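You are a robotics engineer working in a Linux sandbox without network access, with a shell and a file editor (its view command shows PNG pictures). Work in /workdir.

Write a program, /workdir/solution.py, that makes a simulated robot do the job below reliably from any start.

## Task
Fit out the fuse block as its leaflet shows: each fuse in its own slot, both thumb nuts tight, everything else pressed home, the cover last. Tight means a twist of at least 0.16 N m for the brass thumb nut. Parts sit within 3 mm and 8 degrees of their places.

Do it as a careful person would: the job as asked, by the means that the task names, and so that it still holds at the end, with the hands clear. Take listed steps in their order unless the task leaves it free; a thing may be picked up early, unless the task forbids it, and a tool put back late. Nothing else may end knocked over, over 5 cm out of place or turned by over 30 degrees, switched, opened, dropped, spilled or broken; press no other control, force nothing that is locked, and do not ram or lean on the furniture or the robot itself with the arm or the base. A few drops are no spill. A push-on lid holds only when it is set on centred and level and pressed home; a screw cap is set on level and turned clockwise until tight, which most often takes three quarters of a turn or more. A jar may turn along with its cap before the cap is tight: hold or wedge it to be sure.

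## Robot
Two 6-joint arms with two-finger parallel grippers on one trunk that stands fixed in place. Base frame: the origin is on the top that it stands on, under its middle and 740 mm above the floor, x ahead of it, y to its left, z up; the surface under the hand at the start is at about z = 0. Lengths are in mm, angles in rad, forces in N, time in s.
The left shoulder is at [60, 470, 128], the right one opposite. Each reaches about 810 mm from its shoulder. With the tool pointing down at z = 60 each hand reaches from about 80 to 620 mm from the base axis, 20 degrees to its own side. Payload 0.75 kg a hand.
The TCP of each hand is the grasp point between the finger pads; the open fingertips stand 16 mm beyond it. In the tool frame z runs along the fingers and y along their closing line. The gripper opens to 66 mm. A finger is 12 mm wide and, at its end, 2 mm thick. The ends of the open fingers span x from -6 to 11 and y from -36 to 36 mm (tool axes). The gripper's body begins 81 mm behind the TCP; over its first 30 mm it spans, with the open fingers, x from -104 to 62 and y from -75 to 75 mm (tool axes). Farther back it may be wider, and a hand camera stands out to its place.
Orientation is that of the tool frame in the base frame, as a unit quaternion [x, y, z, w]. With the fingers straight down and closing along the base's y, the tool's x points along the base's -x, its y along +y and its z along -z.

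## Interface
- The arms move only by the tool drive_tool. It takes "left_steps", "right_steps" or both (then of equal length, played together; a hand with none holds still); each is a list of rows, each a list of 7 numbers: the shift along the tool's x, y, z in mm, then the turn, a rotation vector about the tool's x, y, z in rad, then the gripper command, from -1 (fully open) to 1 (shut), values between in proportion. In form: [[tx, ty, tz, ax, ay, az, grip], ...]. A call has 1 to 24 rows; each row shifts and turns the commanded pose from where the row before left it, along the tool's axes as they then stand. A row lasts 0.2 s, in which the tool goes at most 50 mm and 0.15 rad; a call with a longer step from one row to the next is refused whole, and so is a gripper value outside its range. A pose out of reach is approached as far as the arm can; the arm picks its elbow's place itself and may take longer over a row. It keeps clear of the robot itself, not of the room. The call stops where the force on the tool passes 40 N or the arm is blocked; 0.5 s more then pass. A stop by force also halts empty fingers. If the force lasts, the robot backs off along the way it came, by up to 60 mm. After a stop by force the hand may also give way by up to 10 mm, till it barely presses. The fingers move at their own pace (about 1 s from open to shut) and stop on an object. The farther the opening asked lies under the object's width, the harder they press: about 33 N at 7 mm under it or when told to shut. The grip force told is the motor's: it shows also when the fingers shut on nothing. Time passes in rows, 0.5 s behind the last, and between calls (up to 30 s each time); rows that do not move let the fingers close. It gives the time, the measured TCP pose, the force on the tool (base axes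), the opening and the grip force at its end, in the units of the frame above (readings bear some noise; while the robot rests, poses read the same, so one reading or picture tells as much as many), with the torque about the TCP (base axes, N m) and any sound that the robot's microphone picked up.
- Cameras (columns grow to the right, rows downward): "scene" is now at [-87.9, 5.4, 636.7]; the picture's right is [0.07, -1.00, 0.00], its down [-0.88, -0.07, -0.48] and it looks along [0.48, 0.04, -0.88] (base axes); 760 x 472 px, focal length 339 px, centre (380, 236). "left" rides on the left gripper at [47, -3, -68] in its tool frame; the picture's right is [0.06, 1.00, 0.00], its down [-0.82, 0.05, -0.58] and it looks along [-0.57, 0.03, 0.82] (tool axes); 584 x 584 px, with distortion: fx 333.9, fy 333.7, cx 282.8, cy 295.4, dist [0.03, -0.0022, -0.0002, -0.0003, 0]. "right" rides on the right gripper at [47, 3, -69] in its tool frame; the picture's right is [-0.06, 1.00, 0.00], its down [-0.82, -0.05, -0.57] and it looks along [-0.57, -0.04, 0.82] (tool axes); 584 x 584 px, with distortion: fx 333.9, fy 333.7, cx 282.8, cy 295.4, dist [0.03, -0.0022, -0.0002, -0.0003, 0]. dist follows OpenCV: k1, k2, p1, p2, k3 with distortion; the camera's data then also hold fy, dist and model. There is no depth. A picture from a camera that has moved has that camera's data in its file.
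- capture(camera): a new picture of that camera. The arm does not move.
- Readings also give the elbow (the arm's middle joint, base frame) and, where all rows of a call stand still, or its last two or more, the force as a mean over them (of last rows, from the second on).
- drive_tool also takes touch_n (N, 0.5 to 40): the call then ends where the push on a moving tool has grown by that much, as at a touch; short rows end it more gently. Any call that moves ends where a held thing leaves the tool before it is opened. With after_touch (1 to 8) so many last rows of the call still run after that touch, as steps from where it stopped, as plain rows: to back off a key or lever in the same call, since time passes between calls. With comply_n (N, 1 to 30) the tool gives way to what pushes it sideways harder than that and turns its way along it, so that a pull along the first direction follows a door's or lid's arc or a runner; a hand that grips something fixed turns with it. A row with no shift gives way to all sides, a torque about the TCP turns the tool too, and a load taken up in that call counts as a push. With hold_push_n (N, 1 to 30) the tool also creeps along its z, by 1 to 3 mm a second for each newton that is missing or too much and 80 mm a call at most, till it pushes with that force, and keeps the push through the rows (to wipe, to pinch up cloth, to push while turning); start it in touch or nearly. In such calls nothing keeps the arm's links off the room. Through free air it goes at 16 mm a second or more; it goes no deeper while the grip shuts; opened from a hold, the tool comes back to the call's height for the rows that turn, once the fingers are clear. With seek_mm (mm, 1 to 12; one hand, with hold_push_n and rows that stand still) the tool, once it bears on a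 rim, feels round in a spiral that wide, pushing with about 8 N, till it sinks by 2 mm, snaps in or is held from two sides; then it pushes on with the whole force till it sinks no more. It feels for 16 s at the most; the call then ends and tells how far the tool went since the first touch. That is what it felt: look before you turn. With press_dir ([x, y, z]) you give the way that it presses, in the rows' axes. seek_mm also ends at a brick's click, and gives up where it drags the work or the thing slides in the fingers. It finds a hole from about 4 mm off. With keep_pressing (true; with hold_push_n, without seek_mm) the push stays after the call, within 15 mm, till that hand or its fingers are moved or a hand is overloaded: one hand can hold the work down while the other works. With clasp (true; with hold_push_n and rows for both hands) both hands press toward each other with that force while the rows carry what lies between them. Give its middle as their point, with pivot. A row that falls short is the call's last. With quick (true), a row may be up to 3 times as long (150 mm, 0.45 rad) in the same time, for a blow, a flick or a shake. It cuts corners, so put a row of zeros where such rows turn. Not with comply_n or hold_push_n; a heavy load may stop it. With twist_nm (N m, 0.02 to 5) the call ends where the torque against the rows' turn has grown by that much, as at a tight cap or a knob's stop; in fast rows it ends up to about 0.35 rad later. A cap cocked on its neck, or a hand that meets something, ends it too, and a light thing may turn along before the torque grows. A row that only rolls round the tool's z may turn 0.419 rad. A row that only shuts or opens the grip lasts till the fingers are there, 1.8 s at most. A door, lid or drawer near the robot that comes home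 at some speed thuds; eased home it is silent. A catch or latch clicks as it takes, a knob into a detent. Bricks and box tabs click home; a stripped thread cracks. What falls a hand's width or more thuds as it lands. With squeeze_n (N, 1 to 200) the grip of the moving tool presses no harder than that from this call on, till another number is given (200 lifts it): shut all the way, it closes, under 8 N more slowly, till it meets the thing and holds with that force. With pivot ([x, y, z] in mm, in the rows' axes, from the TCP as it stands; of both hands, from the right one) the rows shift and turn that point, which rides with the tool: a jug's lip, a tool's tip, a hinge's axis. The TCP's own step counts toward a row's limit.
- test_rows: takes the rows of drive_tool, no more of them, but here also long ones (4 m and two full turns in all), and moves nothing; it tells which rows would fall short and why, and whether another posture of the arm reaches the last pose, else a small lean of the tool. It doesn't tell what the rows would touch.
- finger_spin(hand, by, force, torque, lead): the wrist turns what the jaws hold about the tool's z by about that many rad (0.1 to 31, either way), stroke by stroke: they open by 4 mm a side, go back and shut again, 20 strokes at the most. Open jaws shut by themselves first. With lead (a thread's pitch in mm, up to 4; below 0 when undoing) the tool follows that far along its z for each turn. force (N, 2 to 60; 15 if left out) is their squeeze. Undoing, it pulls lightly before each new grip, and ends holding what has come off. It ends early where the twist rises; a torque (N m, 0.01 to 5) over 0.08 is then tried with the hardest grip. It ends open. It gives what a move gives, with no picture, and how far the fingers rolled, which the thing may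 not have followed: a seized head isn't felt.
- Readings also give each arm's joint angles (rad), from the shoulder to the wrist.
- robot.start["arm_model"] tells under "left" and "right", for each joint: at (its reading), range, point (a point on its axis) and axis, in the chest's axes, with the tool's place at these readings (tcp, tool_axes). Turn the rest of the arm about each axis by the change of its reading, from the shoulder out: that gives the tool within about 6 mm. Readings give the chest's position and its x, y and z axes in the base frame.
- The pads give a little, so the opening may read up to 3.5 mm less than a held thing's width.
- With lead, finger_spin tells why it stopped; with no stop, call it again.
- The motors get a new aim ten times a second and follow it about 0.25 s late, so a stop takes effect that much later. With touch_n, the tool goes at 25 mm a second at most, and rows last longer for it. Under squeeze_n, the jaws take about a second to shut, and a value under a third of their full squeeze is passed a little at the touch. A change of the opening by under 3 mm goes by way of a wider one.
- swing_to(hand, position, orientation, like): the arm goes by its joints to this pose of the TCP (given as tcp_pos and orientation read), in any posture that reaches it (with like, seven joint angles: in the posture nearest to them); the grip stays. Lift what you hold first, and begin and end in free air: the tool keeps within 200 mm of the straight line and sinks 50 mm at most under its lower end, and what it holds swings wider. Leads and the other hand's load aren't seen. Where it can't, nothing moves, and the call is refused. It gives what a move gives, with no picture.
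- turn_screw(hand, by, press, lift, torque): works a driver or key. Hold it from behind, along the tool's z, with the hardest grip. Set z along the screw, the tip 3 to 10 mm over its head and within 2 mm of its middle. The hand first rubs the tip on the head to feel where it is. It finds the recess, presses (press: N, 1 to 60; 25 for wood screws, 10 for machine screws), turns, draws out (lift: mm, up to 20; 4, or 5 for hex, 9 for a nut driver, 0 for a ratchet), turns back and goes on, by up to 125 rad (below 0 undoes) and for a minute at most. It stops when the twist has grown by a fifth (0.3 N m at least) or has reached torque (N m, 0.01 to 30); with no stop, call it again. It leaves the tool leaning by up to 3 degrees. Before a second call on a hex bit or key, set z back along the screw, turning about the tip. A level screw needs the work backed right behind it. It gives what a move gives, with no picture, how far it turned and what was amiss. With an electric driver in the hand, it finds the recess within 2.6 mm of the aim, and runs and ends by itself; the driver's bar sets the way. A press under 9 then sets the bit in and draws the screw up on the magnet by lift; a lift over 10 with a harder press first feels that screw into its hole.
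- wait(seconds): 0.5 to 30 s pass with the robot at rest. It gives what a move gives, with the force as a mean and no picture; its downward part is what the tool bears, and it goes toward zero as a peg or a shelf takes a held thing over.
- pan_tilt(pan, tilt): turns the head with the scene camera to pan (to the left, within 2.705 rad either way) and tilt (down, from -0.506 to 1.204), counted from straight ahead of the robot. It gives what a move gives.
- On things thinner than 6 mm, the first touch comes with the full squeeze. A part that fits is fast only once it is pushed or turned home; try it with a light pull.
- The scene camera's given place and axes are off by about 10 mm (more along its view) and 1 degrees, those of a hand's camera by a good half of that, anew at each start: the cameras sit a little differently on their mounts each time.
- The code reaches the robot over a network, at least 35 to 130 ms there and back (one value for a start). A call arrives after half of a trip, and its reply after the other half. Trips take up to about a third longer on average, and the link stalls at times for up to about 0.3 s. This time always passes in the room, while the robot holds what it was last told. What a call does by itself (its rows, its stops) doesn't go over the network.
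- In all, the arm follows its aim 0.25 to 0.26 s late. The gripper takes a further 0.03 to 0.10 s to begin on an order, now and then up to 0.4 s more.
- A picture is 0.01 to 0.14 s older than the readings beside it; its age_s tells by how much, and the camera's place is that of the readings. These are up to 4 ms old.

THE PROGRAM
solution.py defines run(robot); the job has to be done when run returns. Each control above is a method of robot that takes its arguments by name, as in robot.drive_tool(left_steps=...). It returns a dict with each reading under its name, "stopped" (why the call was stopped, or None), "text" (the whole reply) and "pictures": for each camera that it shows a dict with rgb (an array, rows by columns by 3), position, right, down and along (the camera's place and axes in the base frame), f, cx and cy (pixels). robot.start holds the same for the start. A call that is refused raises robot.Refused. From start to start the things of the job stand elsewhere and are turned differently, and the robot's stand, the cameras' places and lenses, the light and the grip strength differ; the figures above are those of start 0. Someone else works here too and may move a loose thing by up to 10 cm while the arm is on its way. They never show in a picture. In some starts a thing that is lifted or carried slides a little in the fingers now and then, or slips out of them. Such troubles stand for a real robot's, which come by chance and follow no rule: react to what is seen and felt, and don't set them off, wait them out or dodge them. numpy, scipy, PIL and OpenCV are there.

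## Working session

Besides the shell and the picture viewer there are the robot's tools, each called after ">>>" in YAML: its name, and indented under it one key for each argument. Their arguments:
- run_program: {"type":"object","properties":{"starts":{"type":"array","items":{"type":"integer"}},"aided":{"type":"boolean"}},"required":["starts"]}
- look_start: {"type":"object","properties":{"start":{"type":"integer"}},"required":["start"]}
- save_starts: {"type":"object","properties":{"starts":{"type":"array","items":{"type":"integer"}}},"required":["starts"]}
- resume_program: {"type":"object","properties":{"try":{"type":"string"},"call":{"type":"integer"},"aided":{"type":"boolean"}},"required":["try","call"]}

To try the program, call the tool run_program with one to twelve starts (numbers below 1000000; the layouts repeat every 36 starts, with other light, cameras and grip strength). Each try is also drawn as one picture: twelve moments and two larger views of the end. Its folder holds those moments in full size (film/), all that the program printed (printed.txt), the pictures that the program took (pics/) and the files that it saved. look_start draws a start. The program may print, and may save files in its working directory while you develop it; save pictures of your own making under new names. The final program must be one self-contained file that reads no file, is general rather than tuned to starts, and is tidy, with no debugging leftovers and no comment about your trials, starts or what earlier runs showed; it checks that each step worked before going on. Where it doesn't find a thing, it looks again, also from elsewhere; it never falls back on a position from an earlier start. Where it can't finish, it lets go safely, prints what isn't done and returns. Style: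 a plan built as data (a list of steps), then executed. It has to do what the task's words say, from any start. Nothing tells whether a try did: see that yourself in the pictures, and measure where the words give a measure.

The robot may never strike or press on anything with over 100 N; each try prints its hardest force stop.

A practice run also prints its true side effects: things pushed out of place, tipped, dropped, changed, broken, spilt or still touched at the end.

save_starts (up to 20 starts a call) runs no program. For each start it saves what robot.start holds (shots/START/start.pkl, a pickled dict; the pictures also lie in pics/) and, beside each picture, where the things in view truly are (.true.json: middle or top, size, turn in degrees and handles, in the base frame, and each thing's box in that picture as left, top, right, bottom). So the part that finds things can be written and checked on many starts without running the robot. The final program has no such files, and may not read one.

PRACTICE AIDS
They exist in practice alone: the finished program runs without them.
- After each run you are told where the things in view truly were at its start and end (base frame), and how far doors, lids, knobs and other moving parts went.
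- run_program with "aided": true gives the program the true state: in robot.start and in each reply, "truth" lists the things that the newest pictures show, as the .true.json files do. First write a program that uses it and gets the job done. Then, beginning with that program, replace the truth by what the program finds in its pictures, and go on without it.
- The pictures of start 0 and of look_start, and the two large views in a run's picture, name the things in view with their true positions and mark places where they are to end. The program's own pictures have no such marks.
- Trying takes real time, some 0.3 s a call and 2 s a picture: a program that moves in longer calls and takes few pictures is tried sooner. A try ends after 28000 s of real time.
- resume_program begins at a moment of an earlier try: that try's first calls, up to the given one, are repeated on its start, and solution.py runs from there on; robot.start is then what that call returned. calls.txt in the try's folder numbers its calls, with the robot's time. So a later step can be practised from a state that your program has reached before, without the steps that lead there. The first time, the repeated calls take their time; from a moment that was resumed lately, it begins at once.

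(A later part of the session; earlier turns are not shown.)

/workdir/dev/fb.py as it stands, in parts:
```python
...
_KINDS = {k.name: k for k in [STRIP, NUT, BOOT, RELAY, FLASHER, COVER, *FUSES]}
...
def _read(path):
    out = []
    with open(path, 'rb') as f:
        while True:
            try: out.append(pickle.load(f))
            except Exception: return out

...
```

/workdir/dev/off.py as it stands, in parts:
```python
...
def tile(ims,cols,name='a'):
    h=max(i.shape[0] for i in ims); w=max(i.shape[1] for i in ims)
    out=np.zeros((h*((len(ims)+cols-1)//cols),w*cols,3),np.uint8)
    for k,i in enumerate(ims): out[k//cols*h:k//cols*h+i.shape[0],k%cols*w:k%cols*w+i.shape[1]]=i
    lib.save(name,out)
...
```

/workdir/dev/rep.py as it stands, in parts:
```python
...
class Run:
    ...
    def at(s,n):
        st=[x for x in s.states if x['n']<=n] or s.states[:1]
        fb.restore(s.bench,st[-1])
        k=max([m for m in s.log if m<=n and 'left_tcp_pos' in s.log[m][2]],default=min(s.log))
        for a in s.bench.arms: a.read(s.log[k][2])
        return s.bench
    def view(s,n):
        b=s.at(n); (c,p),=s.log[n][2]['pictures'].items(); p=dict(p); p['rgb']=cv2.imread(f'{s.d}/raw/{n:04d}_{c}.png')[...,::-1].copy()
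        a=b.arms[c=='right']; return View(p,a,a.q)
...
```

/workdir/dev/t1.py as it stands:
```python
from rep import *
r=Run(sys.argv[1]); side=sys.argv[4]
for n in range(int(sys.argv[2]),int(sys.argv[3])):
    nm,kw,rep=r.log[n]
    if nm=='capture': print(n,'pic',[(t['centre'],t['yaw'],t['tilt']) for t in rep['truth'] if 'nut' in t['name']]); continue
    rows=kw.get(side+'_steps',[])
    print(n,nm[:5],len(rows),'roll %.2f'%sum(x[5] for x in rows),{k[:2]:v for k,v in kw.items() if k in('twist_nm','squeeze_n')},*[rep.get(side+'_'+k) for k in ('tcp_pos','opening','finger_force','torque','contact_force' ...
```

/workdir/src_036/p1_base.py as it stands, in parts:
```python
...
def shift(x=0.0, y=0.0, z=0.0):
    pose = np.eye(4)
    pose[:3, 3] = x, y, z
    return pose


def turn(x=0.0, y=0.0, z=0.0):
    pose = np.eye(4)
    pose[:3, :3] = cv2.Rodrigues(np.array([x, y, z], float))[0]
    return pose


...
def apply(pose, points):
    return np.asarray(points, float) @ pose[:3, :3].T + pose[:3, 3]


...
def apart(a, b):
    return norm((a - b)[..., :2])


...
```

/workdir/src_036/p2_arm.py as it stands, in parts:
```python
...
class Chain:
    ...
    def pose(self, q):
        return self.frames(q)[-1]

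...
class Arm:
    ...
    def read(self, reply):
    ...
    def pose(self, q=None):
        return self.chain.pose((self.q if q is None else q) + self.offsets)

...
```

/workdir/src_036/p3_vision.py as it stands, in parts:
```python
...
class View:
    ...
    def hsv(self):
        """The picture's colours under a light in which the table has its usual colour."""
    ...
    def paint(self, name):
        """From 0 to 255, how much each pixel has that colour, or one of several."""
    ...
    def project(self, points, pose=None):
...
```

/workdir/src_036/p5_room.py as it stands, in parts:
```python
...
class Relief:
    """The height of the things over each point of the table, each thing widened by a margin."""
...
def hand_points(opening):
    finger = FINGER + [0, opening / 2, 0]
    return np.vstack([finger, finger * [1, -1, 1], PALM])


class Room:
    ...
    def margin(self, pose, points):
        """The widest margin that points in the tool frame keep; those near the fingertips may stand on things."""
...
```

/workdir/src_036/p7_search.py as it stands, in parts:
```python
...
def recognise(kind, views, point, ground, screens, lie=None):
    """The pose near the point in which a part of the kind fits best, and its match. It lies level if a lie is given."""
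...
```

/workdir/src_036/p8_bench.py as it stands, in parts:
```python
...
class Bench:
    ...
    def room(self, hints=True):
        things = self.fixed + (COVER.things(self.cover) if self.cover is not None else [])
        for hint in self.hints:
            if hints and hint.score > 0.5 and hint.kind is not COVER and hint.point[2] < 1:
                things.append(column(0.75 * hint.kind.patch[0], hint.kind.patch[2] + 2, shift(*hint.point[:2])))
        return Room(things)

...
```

View /workdir/view/a.png

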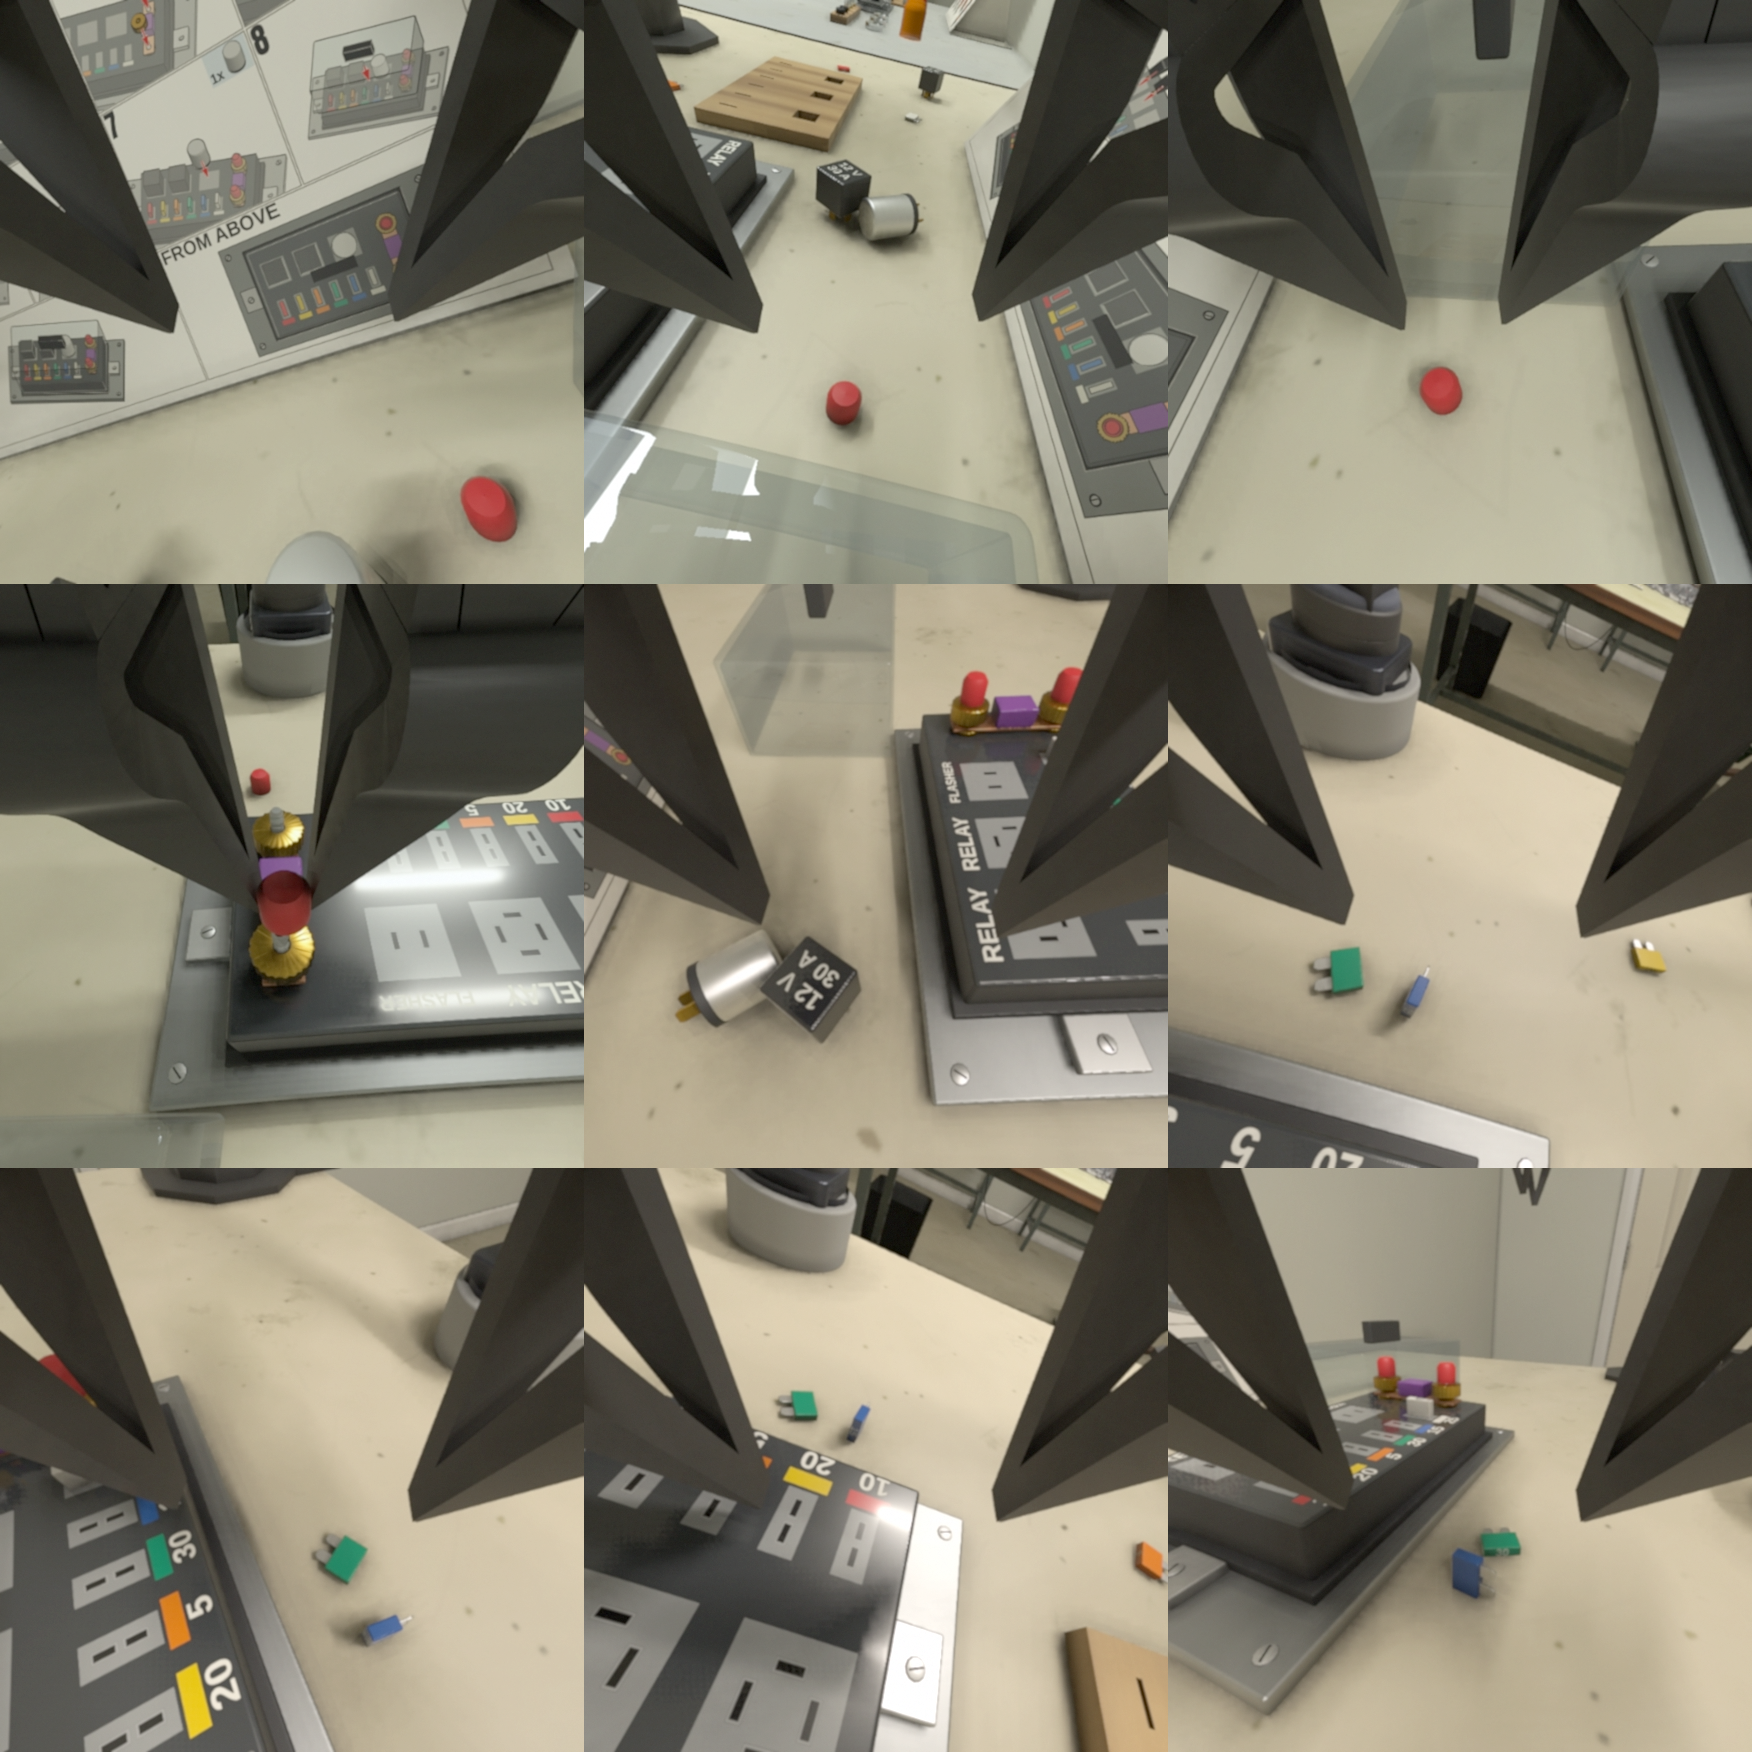

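```bash
cd /workdir/dev; cat > t7.py <<'E'
from rep import *
R=Run('036_start244')
for n in range(574,580):
    b=R.at(n); a=b.arms[0]; nm,kw,r=R.log[n]
    for a in b.arms: print(n,nm,{k:len(v) for k,v in kw.items() if 'steps' in k},a.side,a.pose()[:3,3],a.pose()[:3,2],a.q)
b=R.at(574); room=b.room()
for n in (576,578):
    b=R.at(n-1); nm,kw,r=R.log[n]; side=[k for k in kw if 'steps' in k][0]; a=b.arms['right' in side]; p=a.pose()
    for row in kw[side]:
        p=p@shift(*row[:3])@turn(*row[3:6]); pts=apply(p,hand_points(66)); near=apart(pts,np.array([416,41,0]))<30
        print(n,p[:3,3],p[:3,2],pts[near,2].min() if near.any() else None, room.margin(p,hand_points(66)))
E
python3 t7.py | head -70
```

```text
574 drive_tool {'right_steps': 5} left [330.98 419.75 282.45] [ 0.01 -0.   -1.  ] [ 0.19 -0.26  1.67 -0.02  1.73  0.21]
574 drive_tool {'right_steps': 5} right [268.57 -19.49 102.48] [ 0. -0. -1.] [1.11 0.53 1.22 0.06 1.4  0.63]
575 swing_to {} left [330.98 419.75 282.45] [ 0.01 -0.   -1.  ] [ 0.19 -0.26  1.67 -0.02  1.73  0.21]
575 swing_to {} right [268.37 -19.62 102.95] [ 0.   -0.01 -1.  ] [1.11 0.53 1.22 0.06 1.41 0.63]
576 drive_tool {'right_steps': 11} left [330.98 419.75 282.45] [ 0.01 -0.   -1.  ] [ 0.19 -0.26  1.67 -0.02  1.73  0.21]
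576 drive_tool {'right_steps': 11} right [469.09  23.97 100.95] [ 0.32  0.4  -0.86] [0.85 0.72 0.99 0.07 0.9  0.81]
577 capture {} left [330.98 419.75 282.45] [ 0.01 -0.   -1.  ] [ 0.19 -0.26  1.67 -0.02  1.73  0.21]
577 capture {} right [469.09  23.97 100.95] [ 0.32  0.4  -0.86] [0.85 0.72 0.99 0.07 0.9  0.81]
578 drive_tool {'right_steps': 19} left [330.98 419.75 282.45] [ 0.01 -0.   -1.  ] [ 0.19 -0.26  1.67 -0.02  1.73  0.21]
578 drive_tool {'right_steps': 19} right [441.09  -7.07  84.66] [ 0.16  0.19 -0.97] [ 0.86  0.76  0.88  0.06  1.25 -0.92]
579 capture {} left [330.98 419.75 282.45] [ 0.01 -0.   -1.  ] [ 0.19 -0.26  1.67 -0.02  1.73  0.21]
579 capture {} right [441.09  -7.07  84.66] [ 0.16  0.19 -0.97] [ 0.86  0.76  0.88  0.06  1.25 -0.92]
576 [267.04 -18.02 131.62] [ 0.   -0.01 -1.  ] None 22
576 [264.7  -18.6  160.45] [ 0.   -0.01 -1.  ] None 22
576 [302.32  -3.94 158.64] [ 0.05  0.09 -0.99] 278.2797552775984 22
576 [341.6    7.47 158.91] [ 0.12  0.18 -0.98] 282.7141975886706 22
576 [382.14  15.33 161.23] [ 0.19  0.25 -0.95] 285.35170943550105 22
576 [423.47  19.36 165.54] [ 0.26  0.32 -0.91] 157.2129007948635 22
576 [465.11  19.35 171.75] [ 0.34  0.38 -0.86] 187.80144839455065 22
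576 [469.22  19.51 137.32] [ 0.35  0.38 -0.86] 159.44103571817377 22
576 [471.1   16.97 102.94] [ 0.35  0.38 -0.86] 125.04689774062327 22
576 [471.1   16.97 102.94] [ 0.35  0.38 -0.86] 125.04689774062327 22
576 [471.1   16.97 102.94] [ 0.35  0.38 -0.86] 125.04689774062327 22
578 [469.89  25.09 135.49] [ 0.33  0.41 -0.85] 158.73343550524086 22
578 [468.62  23.81 170.11] [ 0.33  0.42 -0.85] 193.3380032650791 22
578 [466.44  22.03 169.62] [ 0.32  0.4  -0.86] 184.34771362237737 22
578 [464.21  20.17 169.2 ] [ 0.3   0.39 -0.87] 169.4118620100758 22
578 [461.93  18.23 168.85] [ 0.29  0.37 -0.88] 160.59447783078892 22
578 [459.62  16.23 168.57] [ 0.28  0.36 -0.89] 154.93925689298047 22
578 [457.25  14.15 168.37] [ 0.26  0.35 -0.9 ] 152.55860565117786 22
578 [454.85  12.   168.23] [ 0.25  0.33 -0.91] 150.44044808419048 22
578 [452.41   9.78 168.17] [ 0.24  0.32 -0.92] 148.57726562967528 22
578 [449.93   7.49 168.18] [ 0.23  0.3  -0.93] 146.97797588594608 22
578 [447.4    5.13 168.26] [ 0.21  0.29 -0.93] 145.7290390841886 22
578 [444.85   2.72 168.42] [ 0.2   0.27 -0.94] 146.40967910775794 22
578 [442.25   0.23 168.66] [ 0.19  0.26 -0.95] 283.3181263970447 22
578 [439.62  -2.31 168.96] [ 0.17  0.24 -0.96] 286.12974151014396 22
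578 [436.96  -4.92 169.35] [ 0.16  0.23 -0.96] 284.80480408414536 22
578 [440.38  -3.19 135.15] [ 0.16  0.22 -0.96] 250.66080817489205 22
578 [440.87  -5.1  100.53] [ 0.16  0.22 -0.96] 216.05358487054292 22
578 [440.87  -5.1  100.53] [ 0.16  0.22 -0.96] 216.05358487054292 22
578 [440.87  -5.1  100.53] [ 0.16  0.22 -0.96] 216.05358487054292 22
```

```bash
cd /workdir/dev; cat > t8.py <<'E'
import glob,re
rows=[]
for f in sorted(glob.glob('/workdir/runs/03[2-6]*/out.txt')):
    L=open(f).read().split('\n')
    for i,l in enumerate(L):
        if ' level ' in l and ' fuse ' in l and 'strip' not in l:
            m=float(l.split()[-1]); fr=None; j=i+1
            if ' free ' in L[j]: fr=float(L[j].split()[-1]); j+=1
            if 'ident' not in L[j]: continue
            nv,res=L[j].split('ident')[1].split()[:2]; tr=L[j].split('true')[1].strip()
            rows.append((f.split('/')[-2],l.split()[0],l.split()[3],m,fr,nv,res,tr))
print(len(rows))
print('FALSE'); 
for r in sorted([r for r in rows if r[-1]=='None'],key=lambda r:-(r[4] or r[3]))[:25]: print(*r)
print('TRUE low')
for r in sorted([r for r in rows if r[-1]!='None' and (r[3]<0.36 or r[6]=='None')],key=lambda r:(r[4] or r[3]))[:45]: print(*r)
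E
python3 t8.py
```

```text
373
FALSE
032_start102 96 white 0.251 0.297 2 None None
036_start239 593 white 0.179 0.256 2 None None
032_start102 158 white 0.156 0.25 2 None None
036_start239 598 white 0.149 0.227 2 None None
032_start102 226 white 0.147 0.224 2 None None
032_start102 230 white 0.167 0.224 2 None None
032_start102 203 white 0.155 0.206 2 None None
032_start102 49 white 0.146 0.203 2 None None
036_start239 604 white 0.112 0.158 2 None None
TRUE low
036_start244 833 blue 0.225 0.382 4 None ([186.0, 117.0, 10.0], 90)
036_start244 783 blue 0.231 0.394 2 None ([186.0, 117.0, 10.0], 90)
036_start244 829 blue 0.236 0.452 2 91 ([186.0, 117.0, 10.0], 90)
032_start102 143 white 0.29 0.47 4 None ([271.0, -84.0, 43.0], 1)
032_start102 199 white 0.285 0.493 4 None ([271.0, -84.0, 43.0], 1)
032_start99 133 green 0.291 0.513 2 163 ([361.0, 11.0, 18.0], 0)
032_start102 139 white 0.3 0.527 2 176 ([271.0, -84.0, 43.0], 1)
033_start138 59 white 0.22 0.531 4 12 ([234.0, -23.0, 18.0], 15)
032_start99 114 green 0.272 0.533 2 169 ([361.0, 11.0, 18.0], 0)
034_start79 218 red 0.313 0.538 4 177 ([416.0, -84.0, 10.0], 180)
035_start194 869 yellow 0.286 0.541 4 179 ([207.0, 138.0, 10.0], 180)
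032_start99 118 green 0.314 0.544 4 1 ([361.0, 11.0, 18.0], 0)
033_start138 78 white 0.239 0.552 4 12 ([234.0, -23.0, 18.0], 15)
032_start99 137 green 0.301 0.554 4 0 ([361.0, 11.0, 18.0], 0)
032_start99 100 green 0.3 0.556 4 1 ([361.0, 11.0, 18.0], 0)
034_start79 180 red 0.283 0.562 4 89 ([421.0, -64.0, 10.0], 90)
034_start79 176 red 0.308 0.588 2 89 ([421.0, -64.0, 10.0], 90)
033_start138 55 white 0.231 0.592 2 16 ([234.0, -23.0, 18.0], 15)
033_start138 74 white 0.245 0.594 2 14 ([234.0, -23.0, 18.0], 15)
035_start194 865 yellow 0.285 0.595 2 179 ([207.0, 138.0, 10.0], 180)
032_start102 195 white 0.256 0.596 2 178 ([271.0, -84.0, 43.0], 1)
032_start99 96 green 0.307 0.597 2 1 ([361.0, 11.0, 18.0], 0)
034_start79 214 red 0.31 0.61 2 177 ([416.0, -84.0, 10.0], 180)
032_start102 57 white 0.273 0.626 4 14 ([234.0, -23.0, 18.0], 15)
032_start102 53 white 0.316 0.649 2 14 ([234.0, -23.0, 18.0], 15)
035_start201 1101 red 0.318 0.735 4 63 ([209.0, 239.0, 8.0], 63)
```

```bash
cd /workdir/dev; cat > t9.py <<'E'
import os,sys; os.environ['OMP_NUM_THREADS']=os.environ['OPENBLAS_NUM_THREADS']='1'
from rep import *
R=Run('036_start244')
cases=fb._read(R.d+'/cases.pkl')[-3:]
ims=[]
for ns,name,point,t in cases[::2]:
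    vs=[R.view(n) for n in ns]; b=R.bench; g=Relief(b.fixed); kd=fb._KINDS[name]
    for lie in (None,)+kd.lies:
        p,m=recognise(kd,vs,point,g,b.screens,lie); print(ns,None if lie is None else lie[2,:3],p[:3,3],p[2,:3],round(m,2))
        if lie is None: P=p
    for v in vs:
        c=np.int32(v.project(apply(P,kd.middle))); sl=np.s_[max(c[1]-45,0):c[1]+45,max(c[0]-45,0):c[0]+45]
        im=cv2.resize(v.rgb[sl].copy(),(360,360)); 
        for q in v.project(apply(P,kd.corners)): cv2.circle(im,tuple(np.int32((q-c+45.5)*4)),2,(255,0,0),-1)
        ims+=[im,cv2.resize(np.dstack([v.paint('blue')[sl]]*3),(360,360))]
        print(v.hsv[c[1],c[0]])
tile(ims,4)
E
python3 t9.py
```

```text
[781, 783] None [175.02 118.01   8.24] [-1.    0.08 -0.01] 0.39
[781, 783] [0. 1. 0.] [204.87 108.11   4.74] [0. 1. 0.] 0.23
[781, 783] [ 0.  0. -1.] [188.37 118.3   18.19] [ 0.  0. -1.] 0.31
[781, 783] [0. 0. 1.] [193.52 115.53   0.72] [0. 0. 1.] 0.27
[781, 783] [-1.  0.  0.] [174.98 117.45   8.21] [-1.  0.  0.] 0.34
[219.55   0.72   0.6 ]
[221.89   0.51   0.56]
[827, 829, 831, 833] None [174.85 116.11   7.93] [-1.   -0.03 -0.01] 0.38
[827, 829, 831, 833] [0. 1. 0.] [179.23 109.97   4.72] [0. 1. 0.] 0.23
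[827, 829, 831, 833] [ 0.  0. -1.] [187.55 114.03  21.93] [ 0.  0. -1.] 0.29
[827, 829, 831, 833] [0. 0. 1.] [185.8  115.72  -3.34] [0. 0. 1.] 0.32
[827, 829, 831, 833] [-1.  0.  0.] [174.7  116.01   8.97] [-1.  0.  0.] 0.36
[218.55   0.71   0.53]
[220.18   0.67   0.58]
[223.77   0.23   0.24]
[221.7    0.55   0.32]
```

View /workdir/view/a.png

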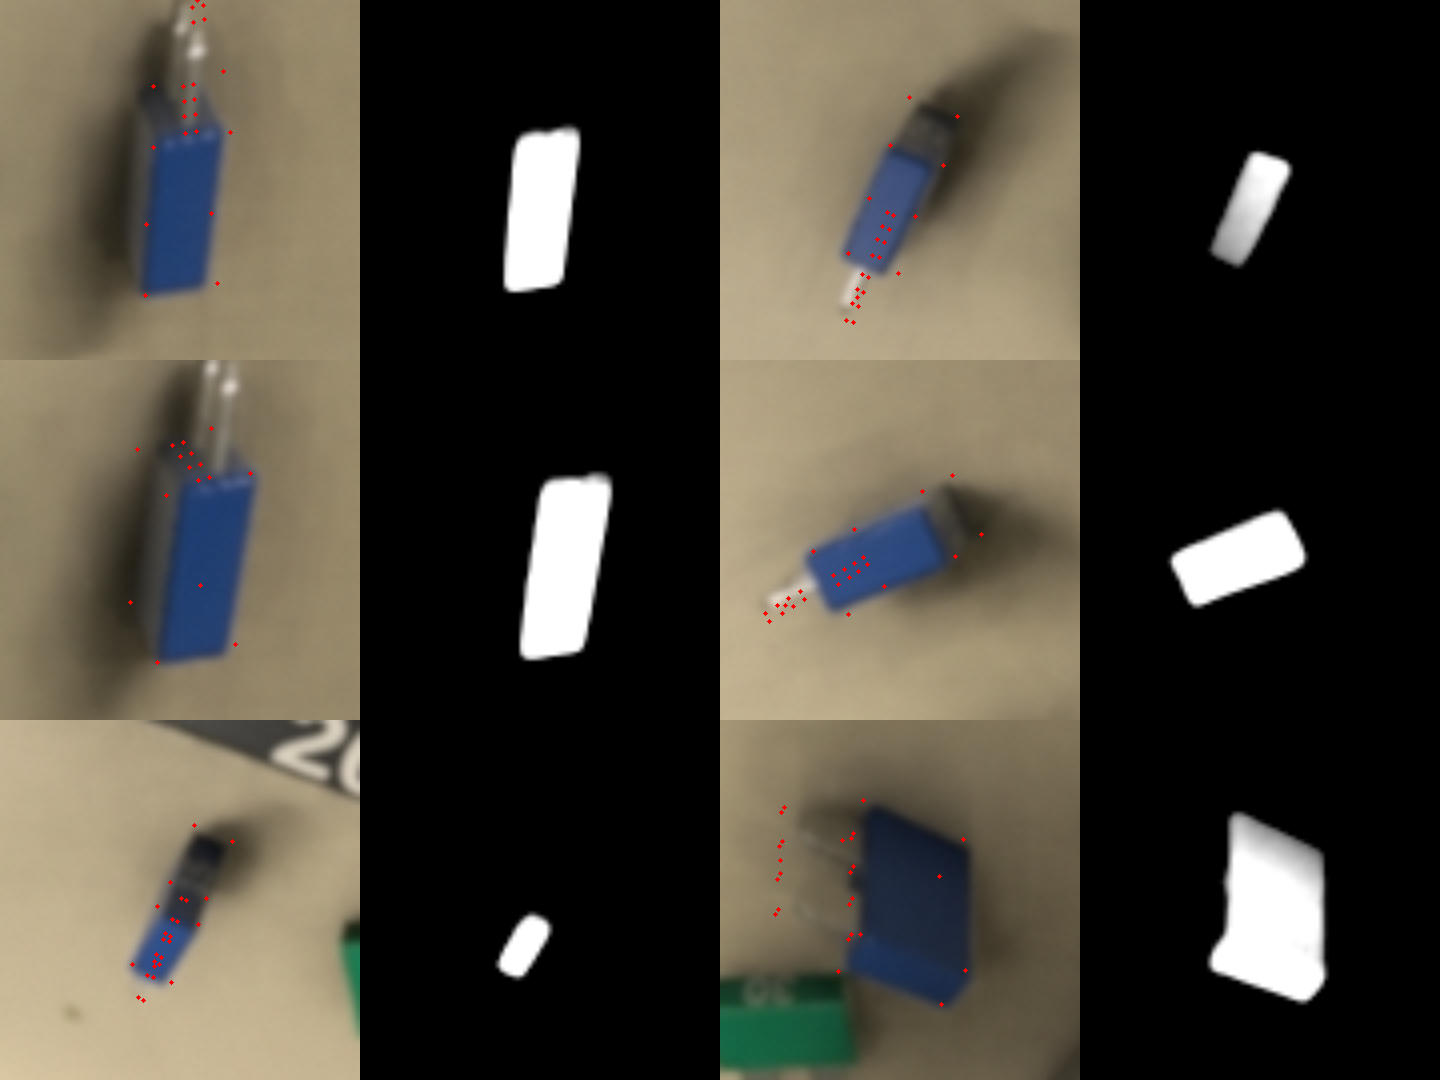

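```bash
cd /workdir/dev; for s in 239 241 244; do echo == $s; grep -v admits ../runs/036_start$s/out.txt | grep -B7 -A6 "does not settle" | cut -c1-170; done; python3 t1.py 036_start244 345 364 right | cut -c1-170
```

```text
== 239
1043 2055.9 ===== cover at (0, 0) cpu 317 real 2286 MB 414
1043 2055.9 look at cover [ 630. -242.    0.] 0.706395
1050 2072.2 level cover [ 628.61 -241.71    1.09] 0.597
1050 2072.2   ident 2 0 true ([627.0, -242.0, 48.0], 0)
1050 2072.2 plan cover 7 4.724
1050 2072.2 pick right [ 625.6  -249.12   89.12] z [ 0.12  0.23 -0.97] x [0.44 0.86 0.26] 33.202 3.875 [0.3  0.89 0.65 0.21 1.43 2.4 ]
1054 2082.3 hover right [-0.08  0.3   0.  ] -0.442 0.624
1065 2096.4 SETBACK the right hand does not settle where it is sent
1066 2098.1 look at cover [ 628.61 -241.71    0.  ] 1
1071 2107.7 level cover [ 629.06 -241.82    0.91] 0.624
1071 2107.7   ident 2 0 true ([627.0, -242.0, 48.0], 0)
1075 2115.7 level cover [ 629.07 -241.88    0.64] 0.565
1075 2115.7   ident 4 0 true ([627.0, -242.0, 48.0], 0)
1075 2115.7 plan cover 7 4.903
== 241
 944 1683.0 ===== relay at (22, 25) cpu 185 real 1770 MB 307
 944 1683.0 look at relay [442. -26.   0.] 0.865
 949 1695.5 level relay [440.32 -27.24  -0.97] 0.547
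 949 1695.5   ident 2 0 true ([438.0, -29.0, 18.0], 0)
 949 1695.5 plan relay 14 0.894
 949 1695.5 pick right [440.1  -30.43  36.  ] z [-0. -0. -1.] x [ 0.07  1.   -0.  ] 42 0.415 [ 0.87  0.98  0.63 -0.04  1.56  2.54]
 952 1703.0 hover right [-0.21  0.43  0.  ] -0.193 0.686
 963 1716.2 SETBACK the right hand does not settle where it is sent
 964 1717.8 look at relay [440.32 -27.24   0.  ] 1
 969 1726.9 level relay [439.78 -27.35  -0.84] 0.541
 969 1726.9 lies relay [-1.    1.    0.   -1.    0.01] [ 18.82  17.    -3.52   6.29 -15.08] [0.56 0.54 0.42 0.47 0.38]
 969 1726.9   ident 2 176 true ([438.0, -29.0, 18.0], 0)
 973 1749.1 level relay [439.84 -27.71  -0.66] 0.513
 973 1749.1 lies relay [ 1.    1.    0.   -1.    0.09] [ 17.35  11.53 -19.4  -15.12 -37.43] [0.58 0.51 0.34 0.38 0.3 ]
== 244
 327  583.4 insert right [-0. -0. -1.] 0.447 [ 1.12  0.49  1.23  0.06  1.4  -2.05]
 328  585.6    over [-0.66 -0.42 22.21] [-0.12  0.26  0.07] [-0.2, -0.8, 0.1] 21.9 
 329  587.2    14 [-0.07 -1.61 16.08] [-0.32  0.02  0.03] [1.6, 1.0, 1.1] 21.9 
 331  606.1    seek [-0.42 -2.06  0.64] [-1.48 -0.2  -2.98] [-0.1, 0.2, -2.8] 21.9 
 337  615.7 block here [-0.26  0.06 -0.41] [-0.01  0.21  0.1 ]
 341  623.3 stroke 20 0.1 71.557 [ 0.76 -1.52  1.57] 22.5 0.04 False 
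 345  628.2 stroke 20 0.1 2.899 [ 1.58 -0.21  4.12] 21.3 -0.19 True 
 359  648.3 SETBACK the right hand does not settle where it is sent
 360  649.8 STOP stopped in row 5 (right hand): the force on the tool passed its limit at 43 N (the readings are from after the stop); the commande
 365  657.4 at seat [ 0.75 -0.11  1.11] 0.657
 368  666.7 block not sighted
 373  674.3 stroke 20 0.1 71.783 [ 1.08 -1.52  1.91] 21.9 0.06 False 
 377  680.8 stroke 20 0.1 71.37 [ 1.28 -0.18  3.42] 22.2 0.08 False 
 383  689.9 stroke 20 0.1 71.126 [ 0.99 -1.42  2.06] 22.5 0.06 False 
345 drive 5 roll 1.26 {'tw': 0.1} [265.3, -20.7, 64.7] 21.3 19.3 [0.09, -0.03, -0.19] [0.3, -0.7, 1.2] 0.511 row 2 (right hand): the torque grew by the amount asked; the 
346 drive 1 roll 0.00 {} [267.3, -23.8, 64.9] 30.3 0.1 [0.03, 0.06, 0.01] [-1.6, -3.6, 0.7] 0.501  
347 drive 1 roll -0.05 {} [267.7, -23.5, 65.0] 30.1 0.4 [-0.04, -0.01, -0.12] [0.5, -1.1, -1.8] 0.457  
348 swing 0 roll 0.00 {} [267.7, -23.5, 65.0] 30.1 0.1 [0.02, -0.01, -0.01] [-0.8, -0.7, -2.8] 0.456  
349 drive 11 roll 0.18 {} [264.3, -26.3, 66.2] 31.1 2.1 [-0.34, -0.16, -0.02] [-0.3, -0.6, -31.6] 0.639  
350 swing 0 roll 0.00 {} [264.0, -25.9, 65.7] 30.5 0.2 [-0.1, -0.01, -0.01] [0.6, 0.9, -6.6] 0.644  
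351 drive 7 roll 0.00 {} [264.3, -26.3, 66.1] 31.0 2.1 [-0.35, -0.16, -0.1] [-0.7, 0.0, -30.3] 0.641  
352 swing 0 roll 0.00 {} [264.1, -25.9, 65.7] 30.5 0.3 [-0.08, -0.02, -0.05] [1.0, 1.0, -5.2] 0.641  
353 drive 7 roll -0.01 {} [264.2, -26.2, 66.1] 30.9 1.3 [-0.38, -0.15, -0.05] [-0.4, 1.0, -25.8] 0.641  
354 swing 0 roll 0.00 {} [264.1, -26.0, 65.7] 30.6 0.8 [-0.08, -0.05, -0.02] [1.3, 0.1, -8.4] 0.641  
355 drive 7 roll 0.00 {} [264.2, -26.3, 66.2] 30.8 1.0 [-0.42, -0.11, 0.01] [-1.1, 1.0, -28.8] 0.642  
356 swing 0 roll 0.00 {} [264.1, -26.1, 65.8] 30.7 1.1 [-0.15, -0.05, -0.02] [0.0, 2.8, -8.4] 0.642  
357 drive 7 roll -0.01 {} [264.2, -26.2, 66.1] 30.7 1.3 [-0.32, -0.11, -0.05] [-1.2, -1.0, -25.6] 0.642  
358 swing 0 roll 0.00 {} [264.1, -26.0, 65.8] 30.6 1.0 [-0.1, -0.03, -0.02] [0.5, 0.8, -7.8] 0.642  
359 drive 7 roll -0.01 {} [264.2, -26.2, 66.2] 30.7 1.8 [-0.37, -0.11, 0.03] [-1.3, 0.5, -26.7] 0.642  
360 drive 5 roll -0.01 {} [261.5, -25.0, 74.4] 35.2 0.0 [0.0, 0.02, 0.0] [-0.7, 0.1, 0.5] 0.642 row 5 (right hand): the force on the tool passed its limit at 43 
361 swing 0 roll 0.00 {} [261.8, -25.9, 70.8] 32.2 0.1 [-0.03, 0.03, 0.0] [0.7, 1.6, -0.1] 0.642  
362 drive 11 roll -0.69 {} [267.8, -18.0, 146.8] 66.0 0.1 [-0.02, 0.06, -0.01] [1.0, 2.8, 1.2] -0.049  
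363 pic [([323.0, -18.0, 51.0], 28.0, 0), ([267.0, -18.0, 57.0], 55.0, 0)]
```

```bash
cd /workdir/dev; python3 t1.py 036_start239 1053 1067 right | cut -c1-130;  python3 t1.py 036_start241 951 965 right | cut -c1-130; for s in 218 219 234 235 236 239 240 241 244 245; do grep -E "stroke|=====" ../runs/036_start$s/out.txt | awk '/=====/{if(s!="")print s; s=""} /stroke/{ if($4==20) {if($0~/True/) s=s sprintf(" r%d",$6); else s=s "."} else {s=s sprintf(" P%d%s",$6,($0~/True/)?"!":"")}}'; done
```

```text
1053 drive 9 roll 0.87 {} [607.5, -249.8, 133.4] 32.9 0.1 [0.0, -0.01, 0.04] [-5.6, -1.0, -0.9] 2.409  
1054 pic [([267.0, -18.0, 51.0], -128.0, 0), ([323.0, -18.0, 51.0], 8.0, 0)]
1055 drive 7 roll 0.02 {} [610.5, -250.6, 112.0] 32.3 0.0 [-0.09, 0.02, -0.02] [1.8, 0.5, 3.5] 2.41  
1056 swing 0 roll 0.00 {} [610.4, -250.6, 112.1] 32.6 0.7 [0.04, -0.05, 0.02] [-1.6, -0.6, -1.7] 2.41  
1057 drive 5 roll 0.00 {} [611.7, -255.6, 119.4] 32.6 0.1 [-0.02, -0.01, 0.02] [0.1, 0.4, -1.2] 2.41  
1058 swing 0 roll 0.00 {} [611.5, -255.6, 119.6] 32.6 0.1 [-0.01, -0.06, -0.01] [0.7, 0.2, -0.5] 2.41  
1059 drive 5 roll -0.00 {} [613.1, -255.8, 117.1] 32.6 0.0 [0.02, 0.03, -0.05] [0.2, 0.1, 1.8] 2.41  
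1060 swing 0 roll 0.00 {} [612.9, -256.1, 116.7] 32.6 0.1 [-0.04, 0.0, 0.01] [0.5, 0.0, -0.4] 2.41  
1061 drive 5 roll -0.00 {} [611.9, -255.5, 116.5] 32.6 0.1 [-0.03, -0.01, 0.0] [-4.0, -0.9, -1.4] 2.41  
1062 swing 0 roll 0.00 {} [612.0, -255.6, 116.4] 32.6 0.1 [0.0, 0.05, -0.01] [2.1, 0.2, -0.8] 2.41  
1063 drive 5 roll -0.00 {} [612.8, -255.1, 116.6] 32.6 0.1 [-0.04, 0.01, 0.03] [3.2, 1.3, 0.8] 2.41  
1064 swing 0 roll 0.00 {} [612.3, -255.6, 116.5] 32.6 0.0 [0.05, -0.03, -0.02] [1.0, -0.3, -0.8] 2.41  
1065 drive 5 roll 0.00 {} [611.2, -255.9, 114.9] 32.6 0.0 [-0.03, 0.01, 0.02] [-1.9, -1.5, -1.0] 2.41  
1066 drive 5 roll 0.00 {} [599.8, -260.6, 156.6] 32.6 0.1 [0.03, -0.04, 0.06] [1.2, 0.6, -0.2] 2.424  
951 drive 8 roll 0.76 {} [436.1, -40.2, 82.1] 41.3 0.1 [0.01, -0.02, 0.02] [-3.3, -3.9, -0.5] 2.529  
952 pic [([267.0, -118.0, 51.0], 51.0, 0), ([323.0, -118.0, 51.0], -103.0, 0)]
953 drive 7 roll 0.01 {} [437.1, -39.9, 66.0] 41.3 0.1 [0.0, 0.0, 0.02] [3.8, 3.8, 0.4] 2.541  
954 swing 0 roll 0.00 {} [437.0, -39.9, 66.1] 41.3 0.0 [0.0, -0.04, 0.01] [-1.0, -1.2, -1.1] 2.541  
955 drive 4 roll 0.01 {} [432.4, -45.2, 59.7] 41.3 0.1 [-0.04, 0.0, 0.03] [4.1, 4.9, 0.0] 2.548  
956 swing 0 roll 0.00 {} [431.9, -45.6, 59.2] 41.3 0.1 [0.03, -0.01, 0.01] [-0.9, -0.2, 0.7] 2.548  
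957 drive 5 roll -0.00 {} [432.5, -44.1, 58.1] 41.3 0.2 [0.03, -0.02, 0.03] [-3.1, -4.3, -0.9] 2.548  
958 swing 0 roll 0.00 {} [432.6, -44.5, 58.8] 41.3 0.1 [-0.04, 0.0, -0.01] [-0.5, 0.2, -0.1] 2.548  
959 drive 4 roll -0.01 {} [432.5, -44.5, 54.4] 41.3 0.0 [-0.01, 0.0, -0.01] [1.3, 0.4, 0.1] 2.548  
960 swing 0 roll 0.00 {} [432.3, -44.4, 54.3] 41.3 0.0 [-0.01, -0.04, 0.0] [0.7, 0.9, -0.3] 2.548  
961 drive 4 roll 0.00 {} [433.0, -43.7, 60.2] 41.3 0.1 [0.05, -0.04, 0.04] [0.6, 0.8, -1.4] 2.548  
962 swing 0 roll 0.00 {} [433.2, -43.7, 60.8] 41.3 0.0 [0.0, -0.06, 0.01] [-1.0, -1.5, -0.3] 2.548  
963 drive 4 roll -0.00 {} [432.1, -45.4, 56.0] 41.3 0.0 [0.01, 0.05, 0.0] [-0.5, -0.2, 0.6] 2.548  
964 drive 5 roll 0.01 {} [433.6, -42.9, 97.3] 41.3 0.2 [0.02, -0.06, -0.01] [-3.9, -4.4, -0.3] 2.546  
.............................. r33 P10! P4! P5!
.............................. r40 P10! P11! P12!
........................... r70 P49.. r24 P20! P20! P21!
.............................. r56 P23! P25! P2!
...... r67 P49........................ r68 P26! P1! P1!
.............................. r39 P14! P13! P14!
.............................. r67 P45! P16! P15!
.............................. r40 P32! P3! P3!
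.............................. r49 P16! P18! P21!
.............................. r48 P14! P16! P17!
......................... r71 P49... r60 P8! P2! P3!
.............................. r53 P16! P17! P19!
.............................. r45 P44! P49 r3 P49 r3 P18! P19! P19!
.............................. r34 P20! P21! P22!
..................... r70 P49........ r31 P23! P24! P26!
.............................. r50 P18! P20! P22!
.............................. r47 P11! P11! P12!
. r2.............................. r10 P30! P1! P2!
............... r71 P49......... r71 P49... r31 P5! P1! P1!
.............................. r44 P14! P16! P17!
```

```bash
cd /workdir; awk '/===== blue/{f=1} /===== green/{f=0} f' runs/036_start239/out.txt | grep -v -E "admits" | cut -c1-170 | head -70; echo;  grep -v admits runs/036_start218/out.txt | grep -B6 -A1 -E "SETBACK" | cut -c1-170
```

```text
 658 1162.1 ===== blue fuse at (-24, -16) cpu 129 real 1217 MB 301
 658 1162.1 look at blue fuse [484. 244.   0.] 0.78888965
 662 1168.5 level blue fuse [484.3  228.83   3.01] 0.624
 662 1168.5   ident 2 90 true ([483.0, 241.0, 3.0], 90)
 662 1168.5 plan blue fuse 27 17.47
 662 1168.5 pick left [484.36 241.24  17.5 ] z [ 0. -0. -1.] x [-0.3   0.95 -0.  ] 33 3.452 [ 0.5   0.57  1.45 -0.03  1.12 -0.73]
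 665 1184.3 hover left [-0.01  0.23  0.  ] -0.135 0.659
 667 1188.0 down [ 0.1   0.69 -0.39]
 668 1193.5 gently 25.0 2.9
 670 1195.6 shut [0.55 0.33 0.71] 0.0 25.4
 670 1195.6 SETBACK the fingers stand 0.0 mm apart on the blue fuse
 672 1198.9 look at blue fuse [483.5  242.65   0.  ] 1
 676 1205.3 look at blue fuse [517.5  144.65   0.  ] 0.410501
 681 1220.5 level blue fuse [525.13 130.93   3.51] 0.656
 681 1220.5   ident 2 90 true ([516.0, 139.0, 3.0], 90)
 685 1230.0 level blue fuse [525.18 130.98   3.33] 0.613
 685 1230.0   ident 4 90 true ([516.0, 139.0, 3.0], 90)
 685 1230.0 plan blue fuse 5 28.442
 685 1230.0 pick left [513.26 141.38  19.07] z [ 0.26 -0.02 -0.97] x [-0.96  0.07 -0.26] 39.165 12.656 [ 0.69  0.69  1.25 -0.21  0.99  0.74]
 688 1248.8 hover left [-0.15 -0.28  0.  ] 0.758 0.556
 690 1252.3 down [0.46 0.18 0.  ]
 691 1257.9 gently 31.2 3.1
 693 1259.9 shut [1.17 0.94 1.54] 20.9 33.0
 693 1259.9 SETBACK the fingers stand 20.9 mm apart on the blue fuse
 695 1263.1 look at blue fuse [514.89 140.25   0.  ] 1
 700 1271.8 level blue fuse [529.65 134.19   3.17] 0.635
 700 1271.8   ident 2 90 true ([519.0, 140.0, 3.0], 92)
 704 1282.0 level blue fuse [529.59 134.16   3.16] 0.598
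 704 1282.0 free [529.48 133.92   3.47] [ 0.08  1.   -0.02] 0.616
 704 1282.0   ident 4 90 true ([519.0, 140.0, 3.0], 92)
 704 1282.0 plan blue fuse 5 27.829
 704 1282.0 pick left [506.32 141.79  17.44] z [ 0.26  0.   -0.97] x [0.97 0.02 0.26] 37.767 11.985 [ 0.7   0.69  1.27 -0.23  1.   -2.29]
 708 1307.5 hover left [-0.55 -0.05  0.  ] -0.531 0.708
 712 1313.4 down [ 1.78 -0.45  0.03]
 713 1318.9 gently 29.9 2.7
 715 1321.0 shut [0.24 1.07 2.28] 21.2 33.3
 715 1321.0 SETBACK the fingers stand 21.2 mm apart on the blue fuse
 717 1324.4 look at blue fuse [517.03 140.     0.  ] 1
 721 1333.8 level blue fuse [530.06 134.49   3.56] 0.637
 721 1333.8   ident 2 90 true ([520.0, 141.0, 3.0], 92)
 725 1344.0 level blue fuse [529.99 134.36   3.03] 0.611
 725 1344.0   ident 4 90 true ([520.0, 141.0, 3.0], 92)
 725 1344.0 drag left [516.22 141.69   5.93] [-1.    0.01  0.  ] [ 0.26 -0.   -0.97] 2.072
 729 1356.1 touch [ 1.63 -0.77 -0.04] [-2.3, 0.8, 9.7]
 730 1358.8 dragged [-43.39   0.4   -3.42] [2.2, -1.7, -0.5]
 731 1360.4 look at blue fuse [471.23 142.16   0.  ] 1
 735 1368.5 level blue fuse [517.55 135.02   1.91] 0.633
 735 1368.5   ident 2 90 true ([506.0, 140.0, 3.0], 90)
 739 1379.4 level blue fuse [517.55 135.1    2.53] 0.586
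 739 1379.4 free [517.57 135.01   2.38] [0.02 1.   0.02] 0.592
 739 1379.4   ident 4 90 true ([506.0, 140.0, 3.0], 90)
 739 1379.4 plan blue fuse 12 15.655
 739 1379.4 pick left [499.79 140.94  17.5 ] z [-0.  0. -1.] x [ 0.95 -0.31 -0.  ] 33 1.557 [ 0.65  0.81  1.01 -0.03  1.32 -2.77]
 743 1408.8 hover left [-1.25  0.43  0.  ] -0.622 0.596
 745 1412.6 down [ 0.03 -0.14 -0.26]
 747 1414.4 shut [-0.16  0.15  0.82] 17.9 33.1
 748 1415.9 put left [318.25  86.77  42.9 ] 0.206
 756 1433.3 level blue fuse [317.96  85.55  43.61] 0.657
 756 1433.3   ident 1 90 true ([317.0, 97.0, 43.0], 90)
 760 1442.2 level blue fuse [317.99  85.89  42.86] 0.682
 760 1442.2   ident 3 90 true ([317.0, 97.0, 43.0], 90)
 760 1442.2 plan blue fuse 60 10.895
 760 1442.2 pick left [317.94 113.2   53.94] z [ 0.   -0.71 -0.71] x [ 0.   -0.71  0.71] 33 5.259 [0.71 0.22 2.14 1.23 0.61 1.29]
 764 1465.3 hover left [-0.57  0.03  0.  ] 0.212 0.673
 766 1468.6 down [ 0.74  0.05 -0.09]
 768 1470.5 shut [-2.43  1.17  2.63] 17.8 32.8
 772 1478.7 in hand 1.032 0.472
 772 1478.7    truth blue fuse [-1.46  0.55  0.12] 1 -90.0
 772 1478.7 block here [0.09 0.22 0.57] [0.2  0.01 0.15]
 772 1478.7 insert left [-0.   -0.71 -0.71] 5.634 [ 0.93  0.19  2.03  1.09  0.5  -1.51]

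 670 1156.2   ident 2 90 true ([138.0, 32.0, 3.0], 90)
 670 1156.2 plan green fuse 71 14.548
 670 1156.2 pick left [135.64  33.59  17.5 ] z [ 0. -0. -1.] x [ 0.16  0.99 -0.  ] 33 0.432 [ 1.37  0.46  1.65  0.03  1.07 -0.31]
 673 1167.6 hover left [0.67 0.48 0.  ] 1.182 0.695
 675 1170.9 down [ 0.88 -0.08 -0.48]
 677 1172.7 shut [-0.14 -0.79  0.09] 17.5 33.0
 678 1174.2 SETBACK the fingers stand 4.5 mm apart on the green fuse
 681 1178.4 look at green fuse [135.89  35.12   0.  ] 1
--
 939 1768.5 pick left [146.44 309.92  36.87] z [-0.07  0.25 -0.97] x [-0.27  0.93  0.26] 43 1.105 [ 1.09 -0.15  2.47 -0.01  1.12 -0.11]
 942 1783.7 hover left [0.13 0.69 0.  ] 0.0 0.36
 945 1789.2 down [ 0.32 -0.73  1.19]
 947 1791.0 shut [ 0.38 -0.01  0.89] 27.7 32.9
 948 1792.6 put left [160.   -49.12   0.  ] 0.716
 949 1794.7 STOP stopped in row 8 (left hand): the held thing left the tool; the commanded pose is now the measured one
 949 1794.7 SETBACK the left arm stopped in row 8 (left hand): the held thing left the tool
 951 1797.5 look at flasher [160.41 219.9    0.  ] 1
--
 982 1937.4 hover left [-0.24  0.97  0.  ] 0.0 0.357
 984 1941.3 down [-0.61  0.44 -0.18]
 986 1943.1 shut [-0.83  0.08 -1.27] 27.4 33.1
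 987 1944.7 put left [160.   -49.12   0.  ] 0.718
 988 1948.4 STOP stopped in row 16 (left hand): the held thing left the tool; the commanded pose is now the measured one
 988 1948.4 HEARD thud
 988 1948.4 SETBACK the left arm stopped in row 16 (left hand): the held thing left the tool
 990 1951.2 look at flasher [168.81   7.54   0.  ] 1
--
1024 2063.3 pick right [  87.46 -149.26   23.8 ] z [-0.74 -0.   -0.67] x [ 0.67  0.   -0.74] 43 13.539 [ 1.05  0.38  2.03  0.82  1.27 -2.47]
1028 2093.5 hover right [ 0.91 -0.88  0.  ] 0.0 0.545
1030 2097.5 down [ 1.22 -0.17 -0.27]
1032 2099.4 shut [-1.21 -0.23  0.38] 27.6 33.0
1033 2101.0 put right [ 290.   -274.12    0.  ] 11.283
1034 2105.8 STOP stopped in row 21 (right hand): the held thing left the tool; the commanded pose is now the measured one
1034 2105.8 SETBACK the right arm stopped in row 21 (right hand): the held thing left the tool
1036 2108.5 look at flasher [ 245.49 -243.89    0.  ] 1
```

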